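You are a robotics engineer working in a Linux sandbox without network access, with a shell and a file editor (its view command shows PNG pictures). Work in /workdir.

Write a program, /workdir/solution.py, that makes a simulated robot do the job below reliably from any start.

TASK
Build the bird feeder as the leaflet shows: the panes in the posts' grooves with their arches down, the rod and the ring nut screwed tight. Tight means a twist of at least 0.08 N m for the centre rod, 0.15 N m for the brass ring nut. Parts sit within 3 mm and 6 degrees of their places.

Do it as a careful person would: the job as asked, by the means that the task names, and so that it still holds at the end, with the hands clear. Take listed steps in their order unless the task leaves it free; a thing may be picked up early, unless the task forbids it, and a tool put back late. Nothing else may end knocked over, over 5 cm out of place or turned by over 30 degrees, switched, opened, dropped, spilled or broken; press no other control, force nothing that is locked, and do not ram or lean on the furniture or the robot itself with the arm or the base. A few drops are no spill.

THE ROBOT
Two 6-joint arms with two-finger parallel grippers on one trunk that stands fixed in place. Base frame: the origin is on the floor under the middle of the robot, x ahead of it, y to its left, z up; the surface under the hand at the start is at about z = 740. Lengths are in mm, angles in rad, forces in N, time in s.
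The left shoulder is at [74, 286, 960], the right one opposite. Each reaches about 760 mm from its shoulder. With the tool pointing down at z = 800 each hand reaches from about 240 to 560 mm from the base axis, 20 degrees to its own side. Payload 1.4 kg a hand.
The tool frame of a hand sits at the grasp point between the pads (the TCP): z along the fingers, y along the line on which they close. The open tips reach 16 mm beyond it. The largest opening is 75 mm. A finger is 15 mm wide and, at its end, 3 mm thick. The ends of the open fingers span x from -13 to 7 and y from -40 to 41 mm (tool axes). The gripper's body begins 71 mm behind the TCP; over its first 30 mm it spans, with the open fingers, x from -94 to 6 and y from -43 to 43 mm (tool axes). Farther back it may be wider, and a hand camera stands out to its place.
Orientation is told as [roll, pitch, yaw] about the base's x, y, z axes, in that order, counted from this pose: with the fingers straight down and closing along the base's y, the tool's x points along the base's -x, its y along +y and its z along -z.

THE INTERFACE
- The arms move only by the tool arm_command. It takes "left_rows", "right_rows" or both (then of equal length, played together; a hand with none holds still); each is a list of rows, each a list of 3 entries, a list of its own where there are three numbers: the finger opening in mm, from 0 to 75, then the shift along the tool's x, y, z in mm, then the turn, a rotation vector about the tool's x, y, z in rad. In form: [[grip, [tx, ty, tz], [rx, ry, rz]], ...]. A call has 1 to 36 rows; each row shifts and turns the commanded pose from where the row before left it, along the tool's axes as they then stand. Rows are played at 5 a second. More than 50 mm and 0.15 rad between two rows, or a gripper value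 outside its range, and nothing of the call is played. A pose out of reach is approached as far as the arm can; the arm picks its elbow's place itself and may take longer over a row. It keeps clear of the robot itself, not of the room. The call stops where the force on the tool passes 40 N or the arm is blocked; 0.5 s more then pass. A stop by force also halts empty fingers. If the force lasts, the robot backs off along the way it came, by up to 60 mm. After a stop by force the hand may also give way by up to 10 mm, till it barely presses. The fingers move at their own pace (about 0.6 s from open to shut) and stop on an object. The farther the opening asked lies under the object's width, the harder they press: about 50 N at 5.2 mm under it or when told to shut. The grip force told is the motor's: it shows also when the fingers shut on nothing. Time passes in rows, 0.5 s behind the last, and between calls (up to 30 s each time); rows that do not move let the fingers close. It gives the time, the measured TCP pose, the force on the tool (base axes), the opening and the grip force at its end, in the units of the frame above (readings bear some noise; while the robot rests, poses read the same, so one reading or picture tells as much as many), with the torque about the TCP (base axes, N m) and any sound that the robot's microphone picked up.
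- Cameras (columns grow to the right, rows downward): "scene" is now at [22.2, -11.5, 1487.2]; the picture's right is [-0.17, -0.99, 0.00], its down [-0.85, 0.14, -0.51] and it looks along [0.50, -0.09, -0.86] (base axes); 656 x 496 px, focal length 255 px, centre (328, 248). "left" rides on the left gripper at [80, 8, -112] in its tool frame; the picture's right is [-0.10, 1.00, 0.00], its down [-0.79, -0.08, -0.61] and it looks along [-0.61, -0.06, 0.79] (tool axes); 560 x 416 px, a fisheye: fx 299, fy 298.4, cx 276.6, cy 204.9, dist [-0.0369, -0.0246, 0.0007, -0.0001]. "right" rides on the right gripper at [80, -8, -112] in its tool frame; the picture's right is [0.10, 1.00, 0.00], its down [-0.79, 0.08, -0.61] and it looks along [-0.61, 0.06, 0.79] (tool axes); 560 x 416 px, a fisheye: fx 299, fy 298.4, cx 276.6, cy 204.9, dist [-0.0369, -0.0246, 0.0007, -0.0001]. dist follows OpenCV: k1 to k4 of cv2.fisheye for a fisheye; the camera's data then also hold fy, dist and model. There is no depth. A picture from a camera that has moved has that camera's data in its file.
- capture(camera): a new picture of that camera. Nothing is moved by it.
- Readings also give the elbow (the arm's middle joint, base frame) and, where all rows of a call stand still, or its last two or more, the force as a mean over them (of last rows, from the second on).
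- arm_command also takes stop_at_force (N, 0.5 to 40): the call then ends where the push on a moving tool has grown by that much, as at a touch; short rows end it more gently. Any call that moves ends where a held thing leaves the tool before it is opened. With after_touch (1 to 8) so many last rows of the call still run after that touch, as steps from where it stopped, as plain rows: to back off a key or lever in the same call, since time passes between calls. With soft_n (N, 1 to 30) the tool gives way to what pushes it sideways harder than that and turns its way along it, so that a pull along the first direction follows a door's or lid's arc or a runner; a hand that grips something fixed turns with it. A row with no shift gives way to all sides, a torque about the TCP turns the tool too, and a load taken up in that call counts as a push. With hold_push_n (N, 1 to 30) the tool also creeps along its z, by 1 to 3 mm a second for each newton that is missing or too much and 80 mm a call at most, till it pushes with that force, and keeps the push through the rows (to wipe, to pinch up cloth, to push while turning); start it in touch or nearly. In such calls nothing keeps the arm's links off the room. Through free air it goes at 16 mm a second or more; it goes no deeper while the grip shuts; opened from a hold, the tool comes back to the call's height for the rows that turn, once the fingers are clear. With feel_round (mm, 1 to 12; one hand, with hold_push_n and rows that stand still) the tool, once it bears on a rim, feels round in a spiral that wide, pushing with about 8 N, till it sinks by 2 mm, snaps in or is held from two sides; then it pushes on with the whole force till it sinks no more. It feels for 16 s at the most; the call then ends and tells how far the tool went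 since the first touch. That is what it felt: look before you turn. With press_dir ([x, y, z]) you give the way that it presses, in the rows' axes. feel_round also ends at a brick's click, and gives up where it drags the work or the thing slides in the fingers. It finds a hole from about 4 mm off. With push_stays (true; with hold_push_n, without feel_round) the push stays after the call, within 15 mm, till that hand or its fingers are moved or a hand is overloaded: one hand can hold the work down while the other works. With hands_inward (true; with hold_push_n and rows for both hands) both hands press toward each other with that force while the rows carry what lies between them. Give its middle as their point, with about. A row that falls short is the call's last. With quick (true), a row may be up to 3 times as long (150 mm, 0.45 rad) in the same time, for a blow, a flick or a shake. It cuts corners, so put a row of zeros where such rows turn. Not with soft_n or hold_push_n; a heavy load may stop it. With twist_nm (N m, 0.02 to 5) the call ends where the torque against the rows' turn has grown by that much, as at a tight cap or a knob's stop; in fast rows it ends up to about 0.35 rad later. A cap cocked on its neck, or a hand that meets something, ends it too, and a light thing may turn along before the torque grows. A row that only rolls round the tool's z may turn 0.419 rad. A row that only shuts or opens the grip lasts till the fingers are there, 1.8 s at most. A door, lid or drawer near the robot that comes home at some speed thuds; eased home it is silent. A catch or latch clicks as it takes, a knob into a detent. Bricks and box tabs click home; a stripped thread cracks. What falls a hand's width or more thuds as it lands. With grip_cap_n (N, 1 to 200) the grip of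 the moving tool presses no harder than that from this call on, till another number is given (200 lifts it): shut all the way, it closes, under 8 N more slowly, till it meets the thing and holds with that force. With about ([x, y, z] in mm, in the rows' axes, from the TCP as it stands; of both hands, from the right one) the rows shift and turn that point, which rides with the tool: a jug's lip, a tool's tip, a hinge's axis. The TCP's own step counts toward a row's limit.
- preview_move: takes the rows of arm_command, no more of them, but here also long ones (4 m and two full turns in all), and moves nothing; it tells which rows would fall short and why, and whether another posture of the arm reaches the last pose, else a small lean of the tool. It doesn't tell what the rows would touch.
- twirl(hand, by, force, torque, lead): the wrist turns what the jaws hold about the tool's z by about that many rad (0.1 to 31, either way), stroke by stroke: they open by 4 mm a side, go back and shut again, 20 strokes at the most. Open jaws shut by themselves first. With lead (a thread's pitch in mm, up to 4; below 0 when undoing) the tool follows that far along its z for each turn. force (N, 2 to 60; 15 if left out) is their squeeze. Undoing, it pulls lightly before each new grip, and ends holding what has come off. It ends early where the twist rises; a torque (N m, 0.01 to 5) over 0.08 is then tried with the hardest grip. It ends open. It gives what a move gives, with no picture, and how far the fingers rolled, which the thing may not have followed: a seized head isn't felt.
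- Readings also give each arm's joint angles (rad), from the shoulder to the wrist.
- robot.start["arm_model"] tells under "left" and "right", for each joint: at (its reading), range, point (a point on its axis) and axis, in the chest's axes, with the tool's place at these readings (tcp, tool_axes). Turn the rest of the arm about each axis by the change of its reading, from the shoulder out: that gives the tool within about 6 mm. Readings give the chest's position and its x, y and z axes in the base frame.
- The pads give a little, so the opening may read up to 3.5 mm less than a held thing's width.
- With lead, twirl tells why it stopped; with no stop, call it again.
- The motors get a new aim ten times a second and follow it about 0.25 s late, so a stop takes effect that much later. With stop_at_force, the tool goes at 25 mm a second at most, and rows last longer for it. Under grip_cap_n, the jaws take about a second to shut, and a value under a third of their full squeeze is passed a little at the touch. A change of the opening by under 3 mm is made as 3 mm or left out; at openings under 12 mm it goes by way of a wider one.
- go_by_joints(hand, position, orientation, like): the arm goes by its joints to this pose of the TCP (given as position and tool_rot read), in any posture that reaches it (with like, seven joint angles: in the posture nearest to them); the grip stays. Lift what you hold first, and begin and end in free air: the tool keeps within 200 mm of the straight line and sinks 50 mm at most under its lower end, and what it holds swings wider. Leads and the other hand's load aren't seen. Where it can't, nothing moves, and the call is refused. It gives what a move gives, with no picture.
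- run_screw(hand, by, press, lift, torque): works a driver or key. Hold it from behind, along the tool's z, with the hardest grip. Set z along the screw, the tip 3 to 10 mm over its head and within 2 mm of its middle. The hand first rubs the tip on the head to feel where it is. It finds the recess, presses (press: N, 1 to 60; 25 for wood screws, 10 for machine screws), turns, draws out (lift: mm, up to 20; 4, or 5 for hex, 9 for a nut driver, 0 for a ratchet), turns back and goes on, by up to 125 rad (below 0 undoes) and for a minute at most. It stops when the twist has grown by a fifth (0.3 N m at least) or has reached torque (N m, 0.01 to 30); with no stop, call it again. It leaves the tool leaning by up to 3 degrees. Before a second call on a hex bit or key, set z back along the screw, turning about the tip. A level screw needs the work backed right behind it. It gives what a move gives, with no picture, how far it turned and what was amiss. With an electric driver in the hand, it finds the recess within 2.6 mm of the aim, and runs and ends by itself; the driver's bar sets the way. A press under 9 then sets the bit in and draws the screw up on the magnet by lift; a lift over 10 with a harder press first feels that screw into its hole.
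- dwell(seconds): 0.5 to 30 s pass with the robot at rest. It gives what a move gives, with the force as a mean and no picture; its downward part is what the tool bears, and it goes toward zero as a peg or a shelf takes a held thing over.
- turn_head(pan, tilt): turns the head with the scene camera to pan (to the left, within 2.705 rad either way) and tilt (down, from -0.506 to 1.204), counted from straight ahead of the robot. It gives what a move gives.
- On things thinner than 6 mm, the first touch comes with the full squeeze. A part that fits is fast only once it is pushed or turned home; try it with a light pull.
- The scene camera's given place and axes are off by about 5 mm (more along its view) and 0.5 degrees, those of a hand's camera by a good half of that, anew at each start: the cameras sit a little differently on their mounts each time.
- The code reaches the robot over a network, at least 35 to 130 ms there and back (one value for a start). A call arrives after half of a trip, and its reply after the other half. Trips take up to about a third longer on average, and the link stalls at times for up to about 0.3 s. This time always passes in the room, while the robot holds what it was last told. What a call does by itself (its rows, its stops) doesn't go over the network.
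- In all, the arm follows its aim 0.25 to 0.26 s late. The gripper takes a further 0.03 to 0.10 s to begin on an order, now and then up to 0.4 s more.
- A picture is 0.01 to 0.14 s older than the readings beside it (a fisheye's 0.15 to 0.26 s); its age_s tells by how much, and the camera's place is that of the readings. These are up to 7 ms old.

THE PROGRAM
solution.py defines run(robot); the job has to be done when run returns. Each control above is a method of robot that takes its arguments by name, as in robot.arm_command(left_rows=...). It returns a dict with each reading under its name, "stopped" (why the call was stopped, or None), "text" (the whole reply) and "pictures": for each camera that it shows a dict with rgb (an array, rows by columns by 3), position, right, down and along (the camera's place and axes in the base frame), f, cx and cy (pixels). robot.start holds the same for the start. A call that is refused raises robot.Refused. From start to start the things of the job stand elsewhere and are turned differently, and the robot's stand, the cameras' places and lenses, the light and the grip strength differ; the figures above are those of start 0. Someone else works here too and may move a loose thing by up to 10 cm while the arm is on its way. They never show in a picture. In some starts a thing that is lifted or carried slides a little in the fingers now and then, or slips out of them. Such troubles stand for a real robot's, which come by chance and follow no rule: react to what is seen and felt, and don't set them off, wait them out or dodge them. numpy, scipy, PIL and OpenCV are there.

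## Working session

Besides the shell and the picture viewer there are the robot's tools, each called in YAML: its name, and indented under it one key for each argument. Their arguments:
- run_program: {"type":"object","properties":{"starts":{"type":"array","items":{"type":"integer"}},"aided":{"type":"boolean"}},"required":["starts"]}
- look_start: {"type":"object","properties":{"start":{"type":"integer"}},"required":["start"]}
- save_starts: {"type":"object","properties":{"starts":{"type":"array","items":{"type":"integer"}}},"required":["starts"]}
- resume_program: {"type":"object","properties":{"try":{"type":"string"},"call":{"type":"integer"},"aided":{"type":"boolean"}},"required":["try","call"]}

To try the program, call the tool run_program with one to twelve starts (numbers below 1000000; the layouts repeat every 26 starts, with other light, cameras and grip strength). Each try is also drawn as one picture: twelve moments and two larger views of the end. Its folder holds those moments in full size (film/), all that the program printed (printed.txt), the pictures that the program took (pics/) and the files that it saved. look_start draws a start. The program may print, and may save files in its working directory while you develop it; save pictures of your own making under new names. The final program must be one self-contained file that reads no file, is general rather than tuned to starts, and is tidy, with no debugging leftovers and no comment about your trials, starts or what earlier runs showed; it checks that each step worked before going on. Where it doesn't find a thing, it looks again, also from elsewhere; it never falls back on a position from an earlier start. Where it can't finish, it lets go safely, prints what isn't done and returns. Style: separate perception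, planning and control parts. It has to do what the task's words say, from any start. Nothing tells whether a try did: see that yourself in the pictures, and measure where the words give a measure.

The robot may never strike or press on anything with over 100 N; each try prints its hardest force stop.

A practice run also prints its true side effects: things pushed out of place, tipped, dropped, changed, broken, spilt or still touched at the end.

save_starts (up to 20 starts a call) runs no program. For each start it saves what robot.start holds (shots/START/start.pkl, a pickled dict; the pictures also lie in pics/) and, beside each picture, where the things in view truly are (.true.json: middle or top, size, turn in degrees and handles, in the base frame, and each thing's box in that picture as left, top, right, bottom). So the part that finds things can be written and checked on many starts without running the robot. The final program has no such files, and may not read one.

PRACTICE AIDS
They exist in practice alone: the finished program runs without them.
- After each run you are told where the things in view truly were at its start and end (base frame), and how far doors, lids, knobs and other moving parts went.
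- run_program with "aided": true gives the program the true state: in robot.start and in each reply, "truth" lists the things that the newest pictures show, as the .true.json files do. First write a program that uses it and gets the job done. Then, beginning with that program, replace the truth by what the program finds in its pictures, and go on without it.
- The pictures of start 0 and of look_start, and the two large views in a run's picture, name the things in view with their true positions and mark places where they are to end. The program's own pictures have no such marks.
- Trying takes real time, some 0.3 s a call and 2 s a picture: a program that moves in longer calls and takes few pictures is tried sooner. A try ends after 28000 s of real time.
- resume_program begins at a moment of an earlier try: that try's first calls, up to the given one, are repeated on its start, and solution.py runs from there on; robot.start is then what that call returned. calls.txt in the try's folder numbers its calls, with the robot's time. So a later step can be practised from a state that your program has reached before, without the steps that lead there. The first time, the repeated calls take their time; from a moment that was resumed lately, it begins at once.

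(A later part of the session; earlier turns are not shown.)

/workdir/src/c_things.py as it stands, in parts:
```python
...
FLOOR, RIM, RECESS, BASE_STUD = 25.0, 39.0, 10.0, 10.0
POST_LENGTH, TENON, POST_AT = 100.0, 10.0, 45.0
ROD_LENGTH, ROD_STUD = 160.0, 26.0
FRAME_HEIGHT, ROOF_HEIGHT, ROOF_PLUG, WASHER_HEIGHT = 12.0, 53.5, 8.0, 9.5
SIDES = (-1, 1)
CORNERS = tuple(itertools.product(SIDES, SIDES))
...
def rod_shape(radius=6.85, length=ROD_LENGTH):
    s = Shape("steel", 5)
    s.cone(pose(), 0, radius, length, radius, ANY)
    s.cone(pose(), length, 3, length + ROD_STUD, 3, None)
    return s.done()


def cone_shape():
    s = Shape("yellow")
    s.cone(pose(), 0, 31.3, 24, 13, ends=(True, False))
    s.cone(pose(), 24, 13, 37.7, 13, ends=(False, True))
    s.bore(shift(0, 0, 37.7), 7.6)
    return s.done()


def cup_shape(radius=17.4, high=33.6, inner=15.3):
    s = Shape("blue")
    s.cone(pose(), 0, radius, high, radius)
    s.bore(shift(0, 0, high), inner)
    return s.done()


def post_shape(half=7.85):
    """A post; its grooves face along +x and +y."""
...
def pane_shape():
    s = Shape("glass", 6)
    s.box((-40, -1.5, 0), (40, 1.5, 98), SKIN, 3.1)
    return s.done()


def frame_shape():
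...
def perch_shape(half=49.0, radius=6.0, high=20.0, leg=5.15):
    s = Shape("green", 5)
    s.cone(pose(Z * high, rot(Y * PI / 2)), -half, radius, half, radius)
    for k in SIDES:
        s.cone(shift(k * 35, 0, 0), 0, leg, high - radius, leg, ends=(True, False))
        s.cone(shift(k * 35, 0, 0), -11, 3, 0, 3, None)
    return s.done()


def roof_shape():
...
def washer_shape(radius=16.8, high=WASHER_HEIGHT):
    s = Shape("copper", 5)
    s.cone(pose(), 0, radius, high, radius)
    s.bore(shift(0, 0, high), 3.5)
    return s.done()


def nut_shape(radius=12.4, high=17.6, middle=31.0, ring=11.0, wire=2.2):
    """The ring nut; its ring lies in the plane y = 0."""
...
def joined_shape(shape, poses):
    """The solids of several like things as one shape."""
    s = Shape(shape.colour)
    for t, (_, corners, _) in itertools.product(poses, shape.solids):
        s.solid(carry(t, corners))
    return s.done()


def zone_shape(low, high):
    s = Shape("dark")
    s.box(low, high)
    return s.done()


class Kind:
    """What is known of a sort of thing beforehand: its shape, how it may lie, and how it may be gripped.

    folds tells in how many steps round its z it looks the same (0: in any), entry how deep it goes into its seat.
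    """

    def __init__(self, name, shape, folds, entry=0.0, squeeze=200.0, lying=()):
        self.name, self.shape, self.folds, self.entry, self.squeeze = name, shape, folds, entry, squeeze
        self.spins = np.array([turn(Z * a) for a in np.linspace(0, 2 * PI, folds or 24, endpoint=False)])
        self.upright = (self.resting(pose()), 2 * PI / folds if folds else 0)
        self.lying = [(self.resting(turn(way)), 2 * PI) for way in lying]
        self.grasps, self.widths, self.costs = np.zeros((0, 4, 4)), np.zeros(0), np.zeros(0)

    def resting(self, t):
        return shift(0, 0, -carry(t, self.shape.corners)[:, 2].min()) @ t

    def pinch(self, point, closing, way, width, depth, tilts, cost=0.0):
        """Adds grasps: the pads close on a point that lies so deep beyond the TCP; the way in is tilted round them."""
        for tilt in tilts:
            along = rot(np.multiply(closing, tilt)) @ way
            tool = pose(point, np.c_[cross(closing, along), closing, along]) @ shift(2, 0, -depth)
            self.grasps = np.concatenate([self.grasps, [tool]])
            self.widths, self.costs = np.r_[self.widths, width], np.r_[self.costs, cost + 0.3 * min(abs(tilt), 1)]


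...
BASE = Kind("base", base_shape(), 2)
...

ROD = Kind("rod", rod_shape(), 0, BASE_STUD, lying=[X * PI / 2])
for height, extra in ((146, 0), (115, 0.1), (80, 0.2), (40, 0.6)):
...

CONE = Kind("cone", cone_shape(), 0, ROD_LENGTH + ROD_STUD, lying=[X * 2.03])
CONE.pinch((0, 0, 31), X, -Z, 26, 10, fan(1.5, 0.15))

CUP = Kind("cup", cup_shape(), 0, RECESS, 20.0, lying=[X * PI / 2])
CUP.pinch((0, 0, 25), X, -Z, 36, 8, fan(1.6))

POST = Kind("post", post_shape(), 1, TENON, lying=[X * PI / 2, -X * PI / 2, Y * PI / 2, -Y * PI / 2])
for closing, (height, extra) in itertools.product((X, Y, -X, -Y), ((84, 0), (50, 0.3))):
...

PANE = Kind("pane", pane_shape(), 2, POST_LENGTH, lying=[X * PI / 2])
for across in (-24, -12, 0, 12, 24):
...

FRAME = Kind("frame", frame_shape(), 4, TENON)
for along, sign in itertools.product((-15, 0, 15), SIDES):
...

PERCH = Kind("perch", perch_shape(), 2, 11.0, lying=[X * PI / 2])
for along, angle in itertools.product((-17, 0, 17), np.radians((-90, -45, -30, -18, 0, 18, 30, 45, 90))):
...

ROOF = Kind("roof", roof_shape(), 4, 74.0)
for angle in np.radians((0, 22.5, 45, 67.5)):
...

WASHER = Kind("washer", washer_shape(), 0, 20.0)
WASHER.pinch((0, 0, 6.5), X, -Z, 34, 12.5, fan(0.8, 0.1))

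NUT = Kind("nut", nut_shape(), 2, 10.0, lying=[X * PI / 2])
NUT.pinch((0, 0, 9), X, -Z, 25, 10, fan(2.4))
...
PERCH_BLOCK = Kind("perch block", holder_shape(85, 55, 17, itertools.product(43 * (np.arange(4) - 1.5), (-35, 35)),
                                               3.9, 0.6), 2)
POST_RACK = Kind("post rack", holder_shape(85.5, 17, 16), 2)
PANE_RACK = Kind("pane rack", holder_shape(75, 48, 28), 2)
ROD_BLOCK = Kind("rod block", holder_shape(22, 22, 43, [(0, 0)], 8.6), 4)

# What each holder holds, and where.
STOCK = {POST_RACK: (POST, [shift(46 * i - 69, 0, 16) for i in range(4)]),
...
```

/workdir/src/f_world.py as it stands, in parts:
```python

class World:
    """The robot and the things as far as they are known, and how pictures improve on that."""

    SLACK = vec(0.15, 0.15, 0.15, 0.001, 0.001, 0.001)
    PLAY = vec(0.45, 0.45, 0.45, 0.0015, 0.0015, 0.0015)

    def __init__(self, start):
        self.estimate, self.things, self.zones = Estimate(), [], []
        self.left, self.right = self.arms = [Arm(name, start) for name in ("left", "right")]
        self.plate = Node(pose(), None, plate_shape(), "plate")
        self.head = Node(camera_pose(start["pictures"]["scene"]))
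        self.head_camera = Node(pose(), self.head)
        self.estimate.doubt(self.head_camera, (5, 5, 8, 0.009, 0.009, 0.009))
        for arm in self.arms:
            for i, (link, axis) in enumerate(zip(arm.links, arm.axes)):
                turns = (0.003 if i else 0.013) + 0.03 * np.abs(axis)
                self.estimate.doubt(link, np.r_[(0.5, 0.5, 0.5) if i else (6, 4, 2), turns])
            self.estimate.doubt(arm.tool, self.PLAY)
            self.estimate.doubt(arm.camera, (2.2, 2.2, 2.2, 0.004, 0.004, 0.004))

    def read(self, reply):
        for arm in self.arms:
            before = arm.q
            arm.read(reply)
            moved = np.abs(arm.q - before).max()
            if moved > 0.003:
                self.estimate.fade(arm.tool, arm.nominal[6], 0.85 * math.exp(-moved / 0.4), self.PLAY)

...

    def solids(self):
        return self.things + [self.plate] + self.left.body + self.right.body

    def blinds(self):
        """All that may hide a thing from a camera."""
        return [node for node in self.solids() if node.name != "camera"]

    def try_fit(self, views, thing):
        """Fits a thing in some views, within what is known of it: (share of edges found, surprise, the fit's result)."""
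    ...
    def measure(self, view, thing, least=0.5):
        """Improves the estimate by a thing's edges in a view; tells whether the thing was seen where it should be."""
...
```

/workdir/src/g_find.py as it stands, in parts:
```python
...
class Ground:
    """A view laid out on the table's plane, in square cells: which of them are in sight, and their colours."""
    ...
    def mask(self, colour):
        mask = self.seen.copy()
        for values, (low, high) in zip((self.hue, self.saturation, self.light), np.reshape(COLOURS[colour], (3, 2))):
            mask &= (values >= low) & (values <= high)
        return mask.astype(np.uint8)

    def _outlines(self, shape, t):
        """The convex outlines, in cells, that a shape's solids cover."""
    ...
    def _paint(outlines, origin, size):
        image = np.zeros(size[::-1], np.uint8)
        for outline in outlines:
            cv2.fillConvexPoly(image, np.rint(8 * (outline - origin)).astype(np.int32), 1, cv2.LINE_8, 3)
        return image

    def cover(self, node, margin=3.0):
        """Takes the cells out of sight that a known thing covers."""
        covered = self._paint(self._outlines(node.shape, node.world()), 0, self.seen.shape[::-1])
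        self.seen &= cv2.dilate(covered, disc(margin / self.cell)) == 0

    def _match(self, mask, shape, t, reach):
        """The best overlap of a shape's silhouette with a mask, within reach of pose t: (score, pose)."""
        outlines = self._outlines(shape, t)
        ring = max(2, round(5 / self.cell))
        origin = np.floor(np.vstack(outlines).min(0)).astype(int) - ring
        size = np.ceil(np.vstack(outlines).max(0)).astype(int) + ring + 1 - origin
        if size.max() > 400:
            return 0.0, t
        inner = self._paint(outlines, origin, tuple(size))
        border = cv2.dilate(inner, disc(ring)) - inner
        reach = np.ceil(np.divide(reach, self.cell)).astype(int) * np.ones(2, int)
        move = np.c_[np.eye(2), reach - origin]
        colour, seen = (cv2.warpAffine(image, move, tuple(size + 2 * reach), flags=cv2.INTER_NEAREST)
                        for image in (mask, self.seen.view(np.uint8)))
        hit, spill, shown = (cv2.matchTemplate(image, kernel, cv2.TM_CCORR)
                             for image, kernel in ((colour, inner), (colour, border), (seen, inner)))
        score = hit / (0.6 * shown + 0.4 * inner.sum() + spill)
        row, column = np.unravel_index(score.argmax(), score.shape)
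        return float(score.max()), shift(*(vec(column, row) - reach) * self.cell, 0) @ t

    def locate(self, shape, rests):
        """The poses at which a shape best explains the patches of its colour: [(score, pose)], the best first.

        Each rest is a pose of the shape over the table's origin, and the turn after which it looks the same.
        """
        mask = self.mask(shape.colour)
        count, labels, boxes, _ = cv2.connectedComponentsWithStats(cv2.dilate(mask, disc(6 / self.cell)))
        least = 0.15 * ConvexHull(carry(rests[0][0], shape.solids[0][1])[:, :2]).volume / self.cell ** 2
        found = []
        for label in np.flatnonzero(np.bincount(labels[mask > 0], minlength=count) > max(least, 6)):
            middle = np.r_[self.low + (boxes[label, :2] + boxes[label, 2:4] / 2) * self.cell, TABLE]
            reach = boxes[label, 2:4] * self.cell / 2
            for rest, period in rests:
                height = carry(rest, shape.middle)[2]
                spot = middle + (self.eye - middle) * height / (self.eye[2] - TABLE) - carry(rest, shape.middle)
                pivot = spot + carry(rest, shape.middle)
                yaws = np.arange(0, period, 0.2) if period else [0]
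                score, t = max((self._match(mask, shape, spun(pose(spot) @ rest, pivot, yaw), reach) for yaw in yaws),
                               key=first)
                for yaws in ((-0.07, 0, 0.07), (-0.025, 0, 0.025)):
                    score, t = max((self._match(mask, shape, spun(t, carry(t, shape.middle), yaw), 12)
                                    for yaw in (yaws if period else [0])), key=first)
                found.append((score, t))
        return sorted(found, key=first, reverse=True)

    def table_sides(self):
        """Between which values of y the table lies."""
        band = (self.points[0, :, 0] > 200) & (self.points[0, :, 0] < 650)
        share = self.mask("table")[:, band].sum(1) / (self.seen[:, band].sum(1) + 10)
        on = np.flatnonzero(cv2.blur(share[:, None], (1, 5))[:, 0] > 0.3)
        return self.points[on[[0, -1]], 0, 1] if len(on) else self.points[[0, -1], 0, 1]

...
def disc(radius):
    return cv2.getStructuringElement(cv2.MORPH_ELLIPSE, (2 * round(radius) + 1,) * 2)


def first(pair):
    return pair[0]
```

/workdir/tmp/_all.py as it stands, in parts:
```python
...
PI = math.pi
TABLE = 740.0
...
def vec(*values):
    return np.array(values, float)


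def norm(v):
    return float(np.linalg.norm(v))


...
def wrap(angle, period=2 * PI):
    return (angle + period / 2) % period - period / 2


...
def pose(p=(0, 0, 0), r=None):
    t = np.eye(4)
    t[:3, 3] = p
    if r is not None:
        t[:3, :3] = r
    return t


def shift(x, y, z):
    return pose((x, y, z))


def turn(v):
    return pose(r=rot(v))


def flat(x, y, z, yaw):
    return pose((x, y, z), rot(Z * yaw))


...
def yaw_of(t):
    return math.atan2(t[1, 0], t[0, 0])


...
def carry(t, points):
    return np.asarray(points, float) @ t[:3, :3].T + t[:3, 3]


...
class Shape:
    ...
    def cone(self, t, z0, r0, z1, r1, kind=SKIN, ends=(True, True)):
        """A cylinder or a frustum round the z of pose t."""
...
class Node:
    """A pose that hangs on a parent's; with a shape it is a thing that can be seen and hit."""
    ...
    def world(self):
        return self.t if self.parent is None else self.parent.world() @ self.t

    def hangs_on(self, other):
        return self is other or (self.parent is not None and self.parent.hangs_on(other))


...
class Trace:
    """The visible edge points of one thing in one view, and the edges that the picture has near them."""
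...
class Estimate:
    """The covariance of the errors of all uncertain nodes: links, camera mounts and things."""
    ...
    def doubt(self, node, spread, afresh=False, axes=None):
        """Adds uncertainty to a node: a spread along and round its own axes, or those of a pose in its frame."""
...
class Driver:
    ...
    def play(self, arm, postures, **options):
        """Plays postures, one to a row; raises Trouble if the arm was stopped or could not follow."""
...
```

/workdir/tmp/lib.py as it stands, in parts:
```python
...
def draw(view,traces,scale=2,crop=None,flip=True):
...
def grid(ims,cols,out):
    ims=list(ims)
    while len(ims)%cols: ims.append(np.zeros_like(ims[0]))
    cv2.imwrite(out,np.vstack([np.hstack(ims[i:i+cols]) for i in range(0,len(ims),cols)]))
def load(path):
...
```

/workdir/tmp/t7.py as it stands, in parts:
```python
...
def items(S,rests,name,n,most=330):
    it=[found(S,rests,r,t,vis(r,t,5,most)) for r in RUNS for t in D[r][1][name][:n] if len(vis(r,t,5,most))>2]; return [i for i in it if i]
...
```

View /workdir/tmp/o.png

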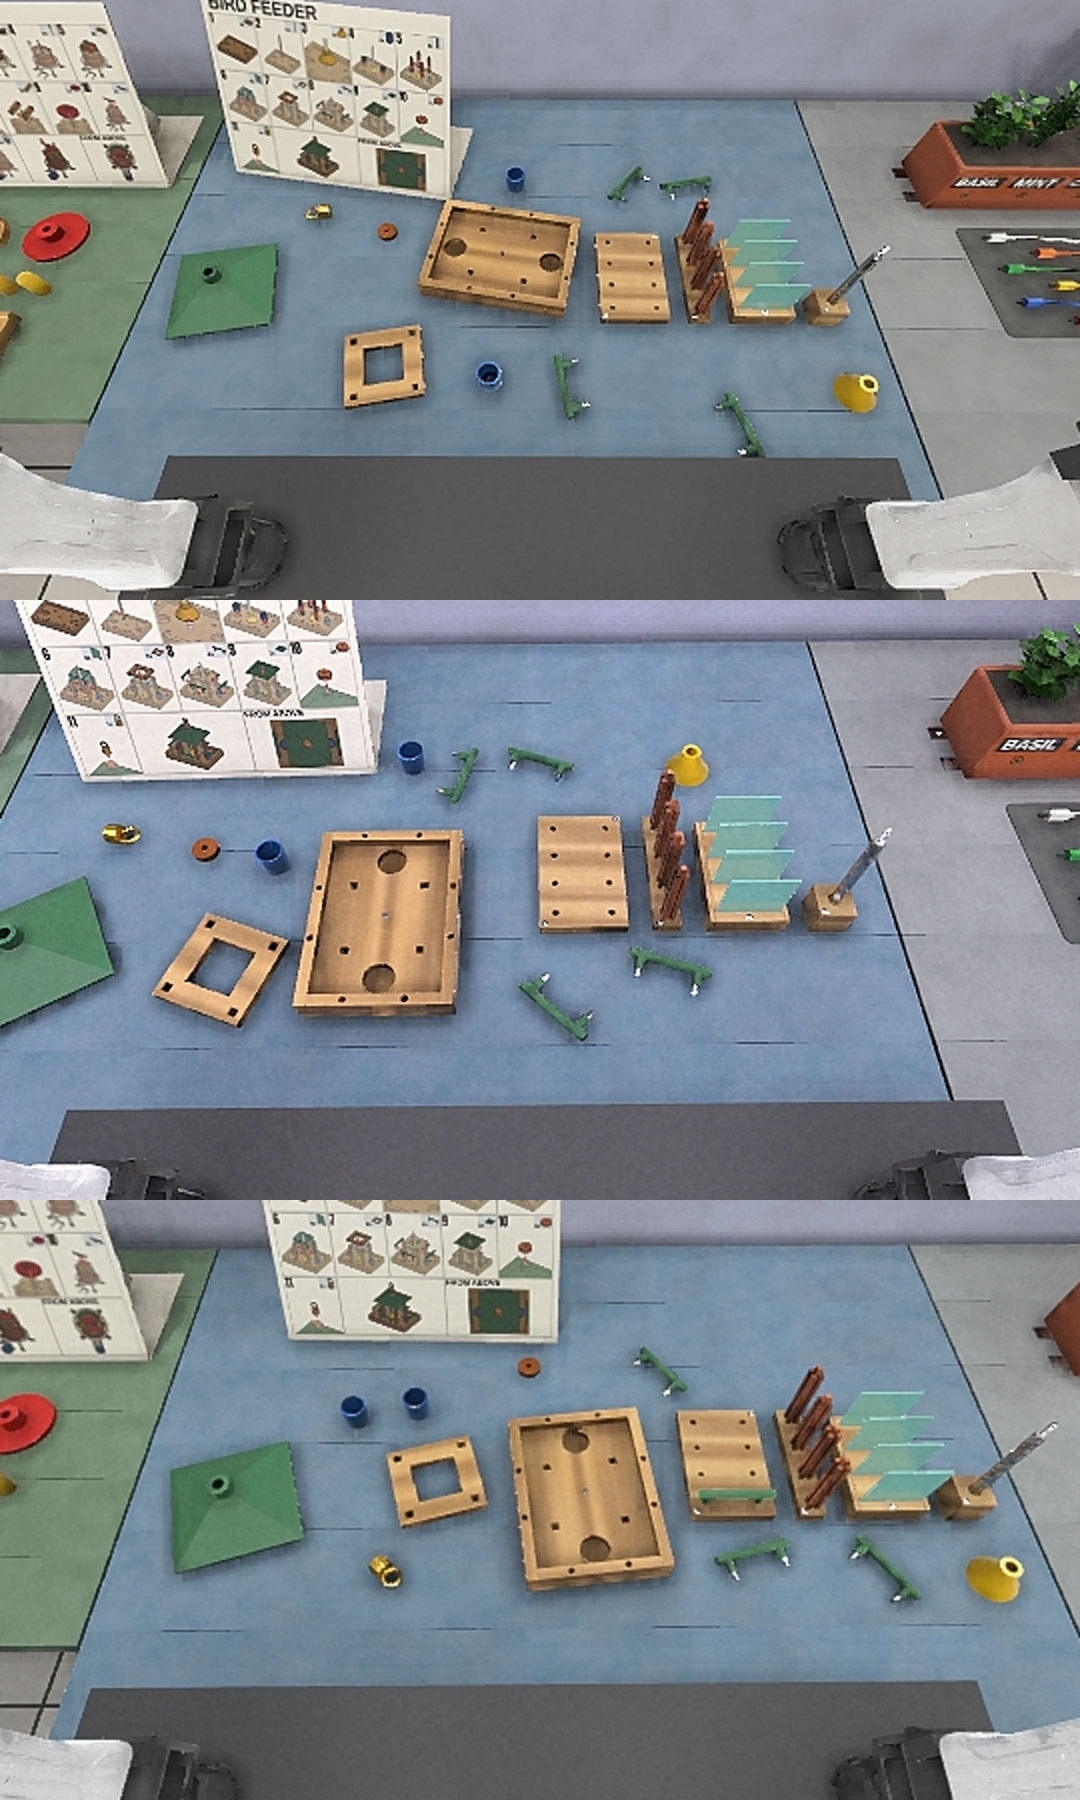

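```bash
cd /workdir && python3 - <<'E'
import re
p='src/c_things.py'; s=open(p).read()
a=s.index('class Kind:'); b=s.index('    def resting(self')
s=s[:a]+'''class Kind:
    """What is known of a sort of thing beforehand: its shape, how it may lie, and how it may be gripped.

    folds tells in how many steps round its z it looks the same (0: in any). It comes straight down to its seat from
    the height entry, may catch at the heights in catches, and is let go at the height fall. A rest is a pose in which
    it stays on the table, and the turn after which that looks the same.
    """

    def __init__(self, name, shape, folds, catches=(), entry=0.0, fall=0.0, squeeze=200.0, stands=True, lying=()):
        self.name, self.shape, self.folds = name, shape, folds
        self.catches, self.entry, self.fall, self.squeeze = catches, max((entry, *catches)), fall, squeeze
        self.spins = np.array([turn(Z * a) for a in np.linspace(0, 2 * PI, folds or 24, endpoint=False)])
        self.rests = [(self.resting(pose()), 2 * PI / folds if folds else 0)] * stands
        self.rests += [(self.resting(turn(way)), 2 * PI) for way in lying]
        self.grasps, self.widths, self.costs = np.zeros((0, 4, 4)), np.zeros(0), np.zeros(0)

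'''+s[b:]
s=s.replace('''ROD = Kind("rod", rod_shape(), 0, BASE_STUD, lying=[X * PI / 2])''','''ROD = Kind("rod", rod_shape(), 0, (BASE_STUD,), stands=False, lying=[X * PI / 2])''')
s=s.replace('''CONE = Kind("cone", cone_shape(), 0, ROD_LENGTH + ROD_STUD, lying=[X * 2.03])''','''CONE = Kind("cone", cone_shape(), 0, (ROD_LENGTH,), ROD_LENGTH + ROD_STUD, 15.0, lying=[X * 2.03])''')
s=s.replace('''CUP = Kind("cup", cup_shape(), 0, RECESS, 20.0, lying=[X * PI / 2])''','''CUP = Kind("cup", cup_shape(), 0, (RECESS,), squeeze=20.0, lying=[X * PI / 2])''')
s=s.replace('''POST = Kind("post", post_shape(), 1, TENON, lying=[X * PI / 2, -X * PI / 2, Y * PI / 2, -Y * PI / 2])''','''POST = Kind("post", post_shape(), 1, (TENON,), stands=False, lying=[X * PI / 2])''')
s=s.replace('''PANE = Kind("pane", pane_shape(), 2, POST_LENGTH, lying=[X * PI / 2])''','''PANE = Kind("pane", pane_shape(), 2, (POST_LENGTH,), POST_LENGTH + TENON, 8.0, stands=False, lying=[X * PI / 2])''')
s=s.replace('''FRAME = Kind("frame", frame_shape(), 4, TENON)''','''FRAME = Kind("frame", frame_shape(), 4, (TENON,), ROD_LENGTH + ROD_STUD - POST_LENGTH)''')
s=s.replace('''PERCH = Kind("perch", perch_shape(), 2, 11.0, lying=[X * PI / 2])''','''PERCH = Kind("perch", perch_shape(), 2, (PIN,), stands=False, lying=[X * 1.53])''')
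s=s.replace('''ROOF = Kind("roof", roof_shape(), 4, 74.0)''','''ROOF = Kind("roof", roof_shape(), 4, (SHOULDER + ROOF_PLUG - EAVE, ROOF_PLUG), TIP + ROOF_PLUG - EAVE)''')
s=s.replace('''WASHER = Kind("washer", washer_shape(), 0, 20.0)''','''WASHER = Kind("washer", washer_shape(), 0, (TIP - RIDGE,))''')
s=s.replace('''NUT = Kind("nut", nut_shape(), 2, 10.0, lying=[X * PI / 2])''','''NUT = Kind("nut", nut_shape(), 2, (TIP - RIDGE - WASHER_HEIGHT,), lying=[X * PI / 2])''')
s=s.replace('''FRAME_HEIGHT, ROOF_HEIGHT, ROOF_PLUG, WASHER_HEIGHT = 12.0, 53.5, 8.0, 9.5
''','''FRAME_HEIGHT, ROOF_HEIGHT, ROOF_PLUG, WASHER_HEIGHT, PIN = 12.0, 53.5, 8.0, 9.5, 11.0
EAVE = FLOOR + POST_LENGTH + FRAME_HEIGHT
RIDGE, SHOULDER, TIP = EAVE + ROOF_HEIGHT, FLOOR + ROD_LENGTH, FLOOR + ROD_LENGTH + ROD_STUD
''')
s=s.replace("s.cone(shift(k * 35, 0, 0), -11, 3, 0, 3, None)","s.cone(shift(k * 35, 0, 0), -PIN, 3, 0, 3, None)")
a=s.index('# What each holder holds')
s=s[:a]+'''# What each holder holds, how deep, and where.
STOCK = {POST_RACK: (POST, TENON, [flat(46 * i - 69, 0, 16, PI / 2) for i in range(4)]),
         PANE_RACK: (PANE, 24.0, [flat(40 * i - 60, 0, 4, PI / 2) for i in range(4)]),
         ROD_BLOCK: (ROD, 39.0, [shift(0, 0, 4)])}
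PERCH_SLOTS = [flat(43 * (i - 1.5), 0, 17, PI / 2) for i in range(4)]

# The parts' places on the base, in the leaflet's order.
QUARTERS = [turn(Z * i * PI / 2) for i in range(4)]
SEATS = {ROD: [shift(0, 0, FLOOR)],
         CONE: [shift(0, 0, FLOOR)],
         CUP: [shift(k * 82, 0, FLOOR - RECESS) for k in SIDES],
         POST: [quarter @ shift(-POST_AT, -POST_AT, FLOOR) for quarter in QUARTERS],
         PANE: [quarter @ shift(0, POST_AT, FLOOR) for quarter in QUARTERS],
         FRAME: [shift(0, 0, FLOOR + POST_LENGTH)],
         PERCH: [quarter @ shift(0, 113 if i % 2 else 83, RIM) for i, quarter in enumerate(QUARTERS)],
         ROOF: [shift(0, 0, EAVE)],
         WASHER: [shift(0, 0, RIDGE)],
         NUT: [shift(0, 0, RIDGE + WASHER_HEIGHT)]}
'''
open(p,'w').write(s)

p='src/f_world.py'; s=open(p).read()
s=s.replace('''class World:
''','''class Thing(Node):
    """A part or a holder. It has to be lifted by depth to come free; seat is its place once it is built in."""

    def __init__(self, kind, t, parent=None, depth=0.0):
        super().__init__(t, parent, kind.shape, kind.name)
        self.kind, self.depth, self.seat = kind, depth, None

    def middle(self):
        return carry(self.world(), self.shape.middle)


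class World:
''')
s=s.replace('''    def solids(self):
        return self.things + [self.plate] + self.left.body + self.right.body
''','''    def other(self, arm):
        return self.left if arm is self.right else self.right

    def holder(self, thing):
        return next((arm for arm in self.arms if arm.held is thing), None)

    def of_kind(self, *kinds):
        return [thing for thing in self.things if thing.kind in kinds]

    @property
    def base(self):
        return self.of_kind(BASE)[0]

    def lay(self, thing, t, spread, twist):
        """Takes a thing to lie at pose t, give or take a level shift and a turn round the upright."""
        thing.t, thing.parent, thing.depth = t, None, 0.0
        level = pose(thing.shape.middle, t[:3, :3].T)
        self.estimate.doubt(thing, (spread, spread, 0.1, 0.001, 0.001, twist), True, level)
        if t[2, 2] < 0.9:
            self.estimate.doubt(thing, (0.3, 0.3, 0.3, 0.03, 0.01, 0.03), axes=pose(thing.shape.middle))

    def stand(self, thing, holder, t, depth):
        """Takes a thing to stand in a holder, with some play."""
        thing.t, thing.parent, thing.depth = t, holder, depth
        self.estimate.doubt(thing, (0.8, 0.8, 0.4, 0.02, 0.02, 0.02), True)

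    def solids(self):
        return self.things + [self.plate] + self.left.body + self.right.body
''')
s=s.replace('''            self.estimate.doubt(arm.camera, (2.2, 2.2, 2.2, 0.004, 0.004, 0.004))
''','''            self.estimate.doubt(arm.camera, (2.2, 2.2, 2.2, 0.004, 0.004, 0.004))
            view = self.view(arm.name, start["pictures"][arm.name])
            for finger in arm.fingers:
                self.measure(view, finger)
''')
s=s.replace("self.estimate, self.things, self.zones = Estimate(), [], []","self.estimate, self.things, self.zones, self.sides = Estimate(), [], [], None")
open(p,'w').write(s)

p='src/g_find.py'; s=open(p).read()
s=s.replace('''        """Takes the cells out of sight that a known thing covers."""
        covered = self._paint(self._outlines(node.shape, node.world()), 0, self.seen.shape[::-1])
        self.seen &= cv2.dilate(covered, disc(margin / self.cell)) == 0
''','''        """Takes the cells out of sight that a known thing covers; on wood, what has a vivid colour still shows."""
        covered = self._paint(self._outlines(node.shape, node.world()), 0, self.seen.shape[::-1])
        covered = cv2.dilate(covered, disc(margin / self.cell)) > 0
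        if node.shape.colour == "wood":
            covered &= (self.mask("green") | self.mask("blue")) == 0
        self.seen &= ~covered
''')
s=s.replace("def _match(","def match(").replace("self._match(","self.match(")
s+='''

def mark_bounds(world, ground):
    """Notes the table's sides, and as zones to keep out of: the neighbouring tables and the leaflet."""
    world.sides = ground.table_sides()
    boxes = [((300, world.sides[0] - 30, TABLE), (1200, -1500, 950)), ((300, world.sides[1] + 30, TABLE), (1200, 1500, 950))]
    leaflet = ground.leaflet(world.sides)
    if leaflet:
        boxes.append(((leaflet[0] - 5, leaflet[1] - 10, TABLE), (leaflet[0] + 200, leaflet[2] + 10, 1060)))
    world.zones = [Node(pose(), None, zone_shape(*box), "zone") for box in boxes]


def unexplained(world, view, middle, reach, cell, sought=None):
    """The part of the table round a point that a view shows, without what is known to be there."""
    low, high = np.maximum(middle[:2] - reach, (150, -900)), np.minimum(middle[:2] + reach, (900, 1000))
    ground = Ground(view, low, high, cell, [node for node in world.blinds() if node not in world.things])
    if world.sides is None:
        mark_bounds(world, ground)
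    x, y = ground.points[..., 0], ground.points[..., 1]
    ground.seen &= (y > world.sides[0] - 40) & (y < world.sides[1] + 10)
    for zone in world.zones[2:]:
        ground.seen &= (x < zone.shape.low[0] + 5) | (y < zone.shape.low[1])
    for thing in world.things:
        if sought is None or not thing.hangs_on(sought):
            ground.cover(thing, 6)
    return ground


def candidates(world, ground, kind):
    """Where a thing of some kind may be, by its silhouette: [(score, pose, holder or None)], the best first."""
    if kind in (POST_RACK, PANE_RACK):
        part, _, places = STOCK[kind]
        found = [(score, t, None) for score, t in ground.locate(joined_shape(part.shape, places), [(pose(), PI)])]
    else:
        found = [(score, t, None) for score, t in ground.locate(kind.shape, kind.rests)]
    if kind is PERCH:
        for block, slot in itertools.product(world.of_kind(PERCH_BLOCK), PERCH_SLOTS):
            found.append((ground.match(ground.mask("green"), kind.shape, block.world() @ slot, 8)[0] + 0.1, slot, block))
    return sorted((each for each in found if each[0] > 0.3), key=first, reverse=True)


def put(world, thing, t, holder, spread):
    """Takes a thing to be at a candidate's place."""
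    if holder:
        world.stand(thing, holder, t, PIN)
    else:
        world.lay(thing, t, spread, 0.01 + 0.4 * spread / max(thing.shape.radius, 20))


WANTED = {POST_RACK: 1, PANE_RACK: 1, BASE: 1, PERCH_BLOCK: 1, FRAME: 1, ROD_BLOCK: 1, ROOF: 1, CONE: 1, PERCH: 4,
          CUP: 2, WASHER: 1, NUT: 1, ROD: 1, POST: 4, PANE: 4}


def missing(world):
    return [kind for kind, count in WANTED.items() if len(world.of_kind(kind)) < count]


def survey(world, view, middle, reach, cell):
    """Adds the missing things that a view shows round a point."""
    ground = unexplained(world, view, middle, reach, cell)
    for kind in missing(world):
        while kind in missing(world):
            found = candidates(world, ground, kind)
            if not found:
                break
            _, t, holder = found[0]
            if kind in STOCK:
                t = flat(*t[:3, 3], wrap(yaw_of(t), 2 * PI / kind.folds))
            added = [Thing(kind, t)]
            put(world, added[0], t, holder, 4 * cell)
            if kind in STOCK:
                part, depth, places = STOCK[kind]
                for place in places:
                    added.append(Thing(part, place))
                    world.stand(added[-1], added[0], place, depth)
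            world.things += added
            if kind.shape.radius > 70:
                world.measure(view, added[0])
            for thing in added:
                ground.cover(thing, 8)


def rediscover(world, view, thing):
    """Looks for a thing round where it was thought to be; tells whether it was found, and takes in where."""
    was, trials = thing.middle(), []
    ground = unexplained(world, view, was, 130 + thing.shape.radius, 1.5 + thing.shape.radius / 150, thing)
    kept = thing.t, thing.parent, thing.depth
    for score, t, holder in candidates(world, ground, thing.kind)[:4]:
        put(world, thing, t, holder, 3.0)
        share = world.try_fit([view], thing)[0]
        if share > 0.45:
            trials.append((score + share - norm(thing.middle() - was) / 500, t, holder))
    if trials:
        put(world, thing, *max(trials, key=first)[1:], 3.0)
        return world.measure(view, thing, 0.45)
    thing.t, thing.parent, thing.depth = kept
    return False
'''
open(p,'w').write(s)
E
cat > tmp/s1.py <<'E'
from lib import *
ims=[]
for s in (0,1,8):
    L=load(f'008_start{s}'); W=World(L[0][2])
    for n,kw,r,tag in L[1:]:
        if 'left_position' in r: W.read(r)
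        if n=='capture' and tag=='scene':
            t0=time.time(); v=W.view('scene',r['pictures']['scene']); survey(W,v,vec(500,0,740),1000,2.5); print(s,round(time.time()-t0,1),[k.name for k in missing(W)])
            print('; '.join(f'{t.name} {t.middle().round()} {yaw_of(t.world()):.2f}' for t in W.things if t.kind not in(POST,PANE)))
            ims.append(draw(v,[Trace(v,t,W.blinds()) for t in W.things],2,(60,100,600,400),False)); break
grid(ims,1,'o.png')
E
cd tmp && python3 s1.py
```

```text
0 1.9 []
post rack [ 486. -262.  748.] -0.01; pane rack [ 474. -361.  754.] -0.01; base [520.  57. 760.] 1.39; perch block [ 486. -159.  748.] -0.00; frame [327. 232. 746.] 0.17; rod block [ 419. -464.  762.] 0.00; rod [ 419. -464.  837.] 0.00; roof [465. 517. 771.] 0.17; cone [ 282. -485.  759.] 0.00; perch [294. -53. 745.] -2.95; perch [ 686. -287.  745.] 1.76; perch [ 692. -181.  745.] 2.40; perch [ 230. -293.  745.] 0.33; cup [697.  39. 757.] 0.00; cup [305.  75. 757.] 0.00; washer [584. 267. 745.] 0.00; nut [631. 394. 762.] 0.53
1 2.6 []
post rack [ 484. -160.  748.] 0.01; pane rack [ 473. -259.  754.] 0.01; base [410. 187. 760.] 0.01; perch block [483. -57. 748.] 0.00; frame [351. 382. 746.] 1.22; rod block [ 423. -368.  762.] 0.00; rod [ 423. -368.  837.] 0.00; roof [373. 623. 771.] 0.53; cone [ 648. -220.  760.] -0.48; perch [304. -26. 745.] -2.28; perch [653. 115. 745.] -0.28; perch [ 345. -159.  745.] 1.25; perch [668.  -2. 745.] 1.20; cup [670. 180. 757.] 0.00; cup [503. 346. 757.] 0.00; washer [523. 440. 745.] 0.00; nut [540. 556. 752.] -0.08
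8 1.7 []
post rack [ 495. -359.  748.] 0.01; pane rack [ 484. -457.  754.] 0.01; base [439. -63. 760.] 0.11; perch block [ 494. -256.  749.] 0.00; frame [470. 137. 746.] 0.27; rod block [ 433. -564.  762.] 0.33; rod [ 433. -564.  837.] 0.33; roof [434. 404. 771.] 0.31; cone [ 323. -557.  760.] 2.13; perch [ 429. -256.  764.] 1.57; perch [ 352. -282.  745.] 1.87; perch [ 335. -437.  745.] 0.58; perch [ 661. -181.  745.] 0.63; cup [580. 262. 757.] 2.20; cup [592. 176. 757.] 0.00; washer [676.  14. 745.] 0.00; nut [338. 196. 762.] 0.60
```

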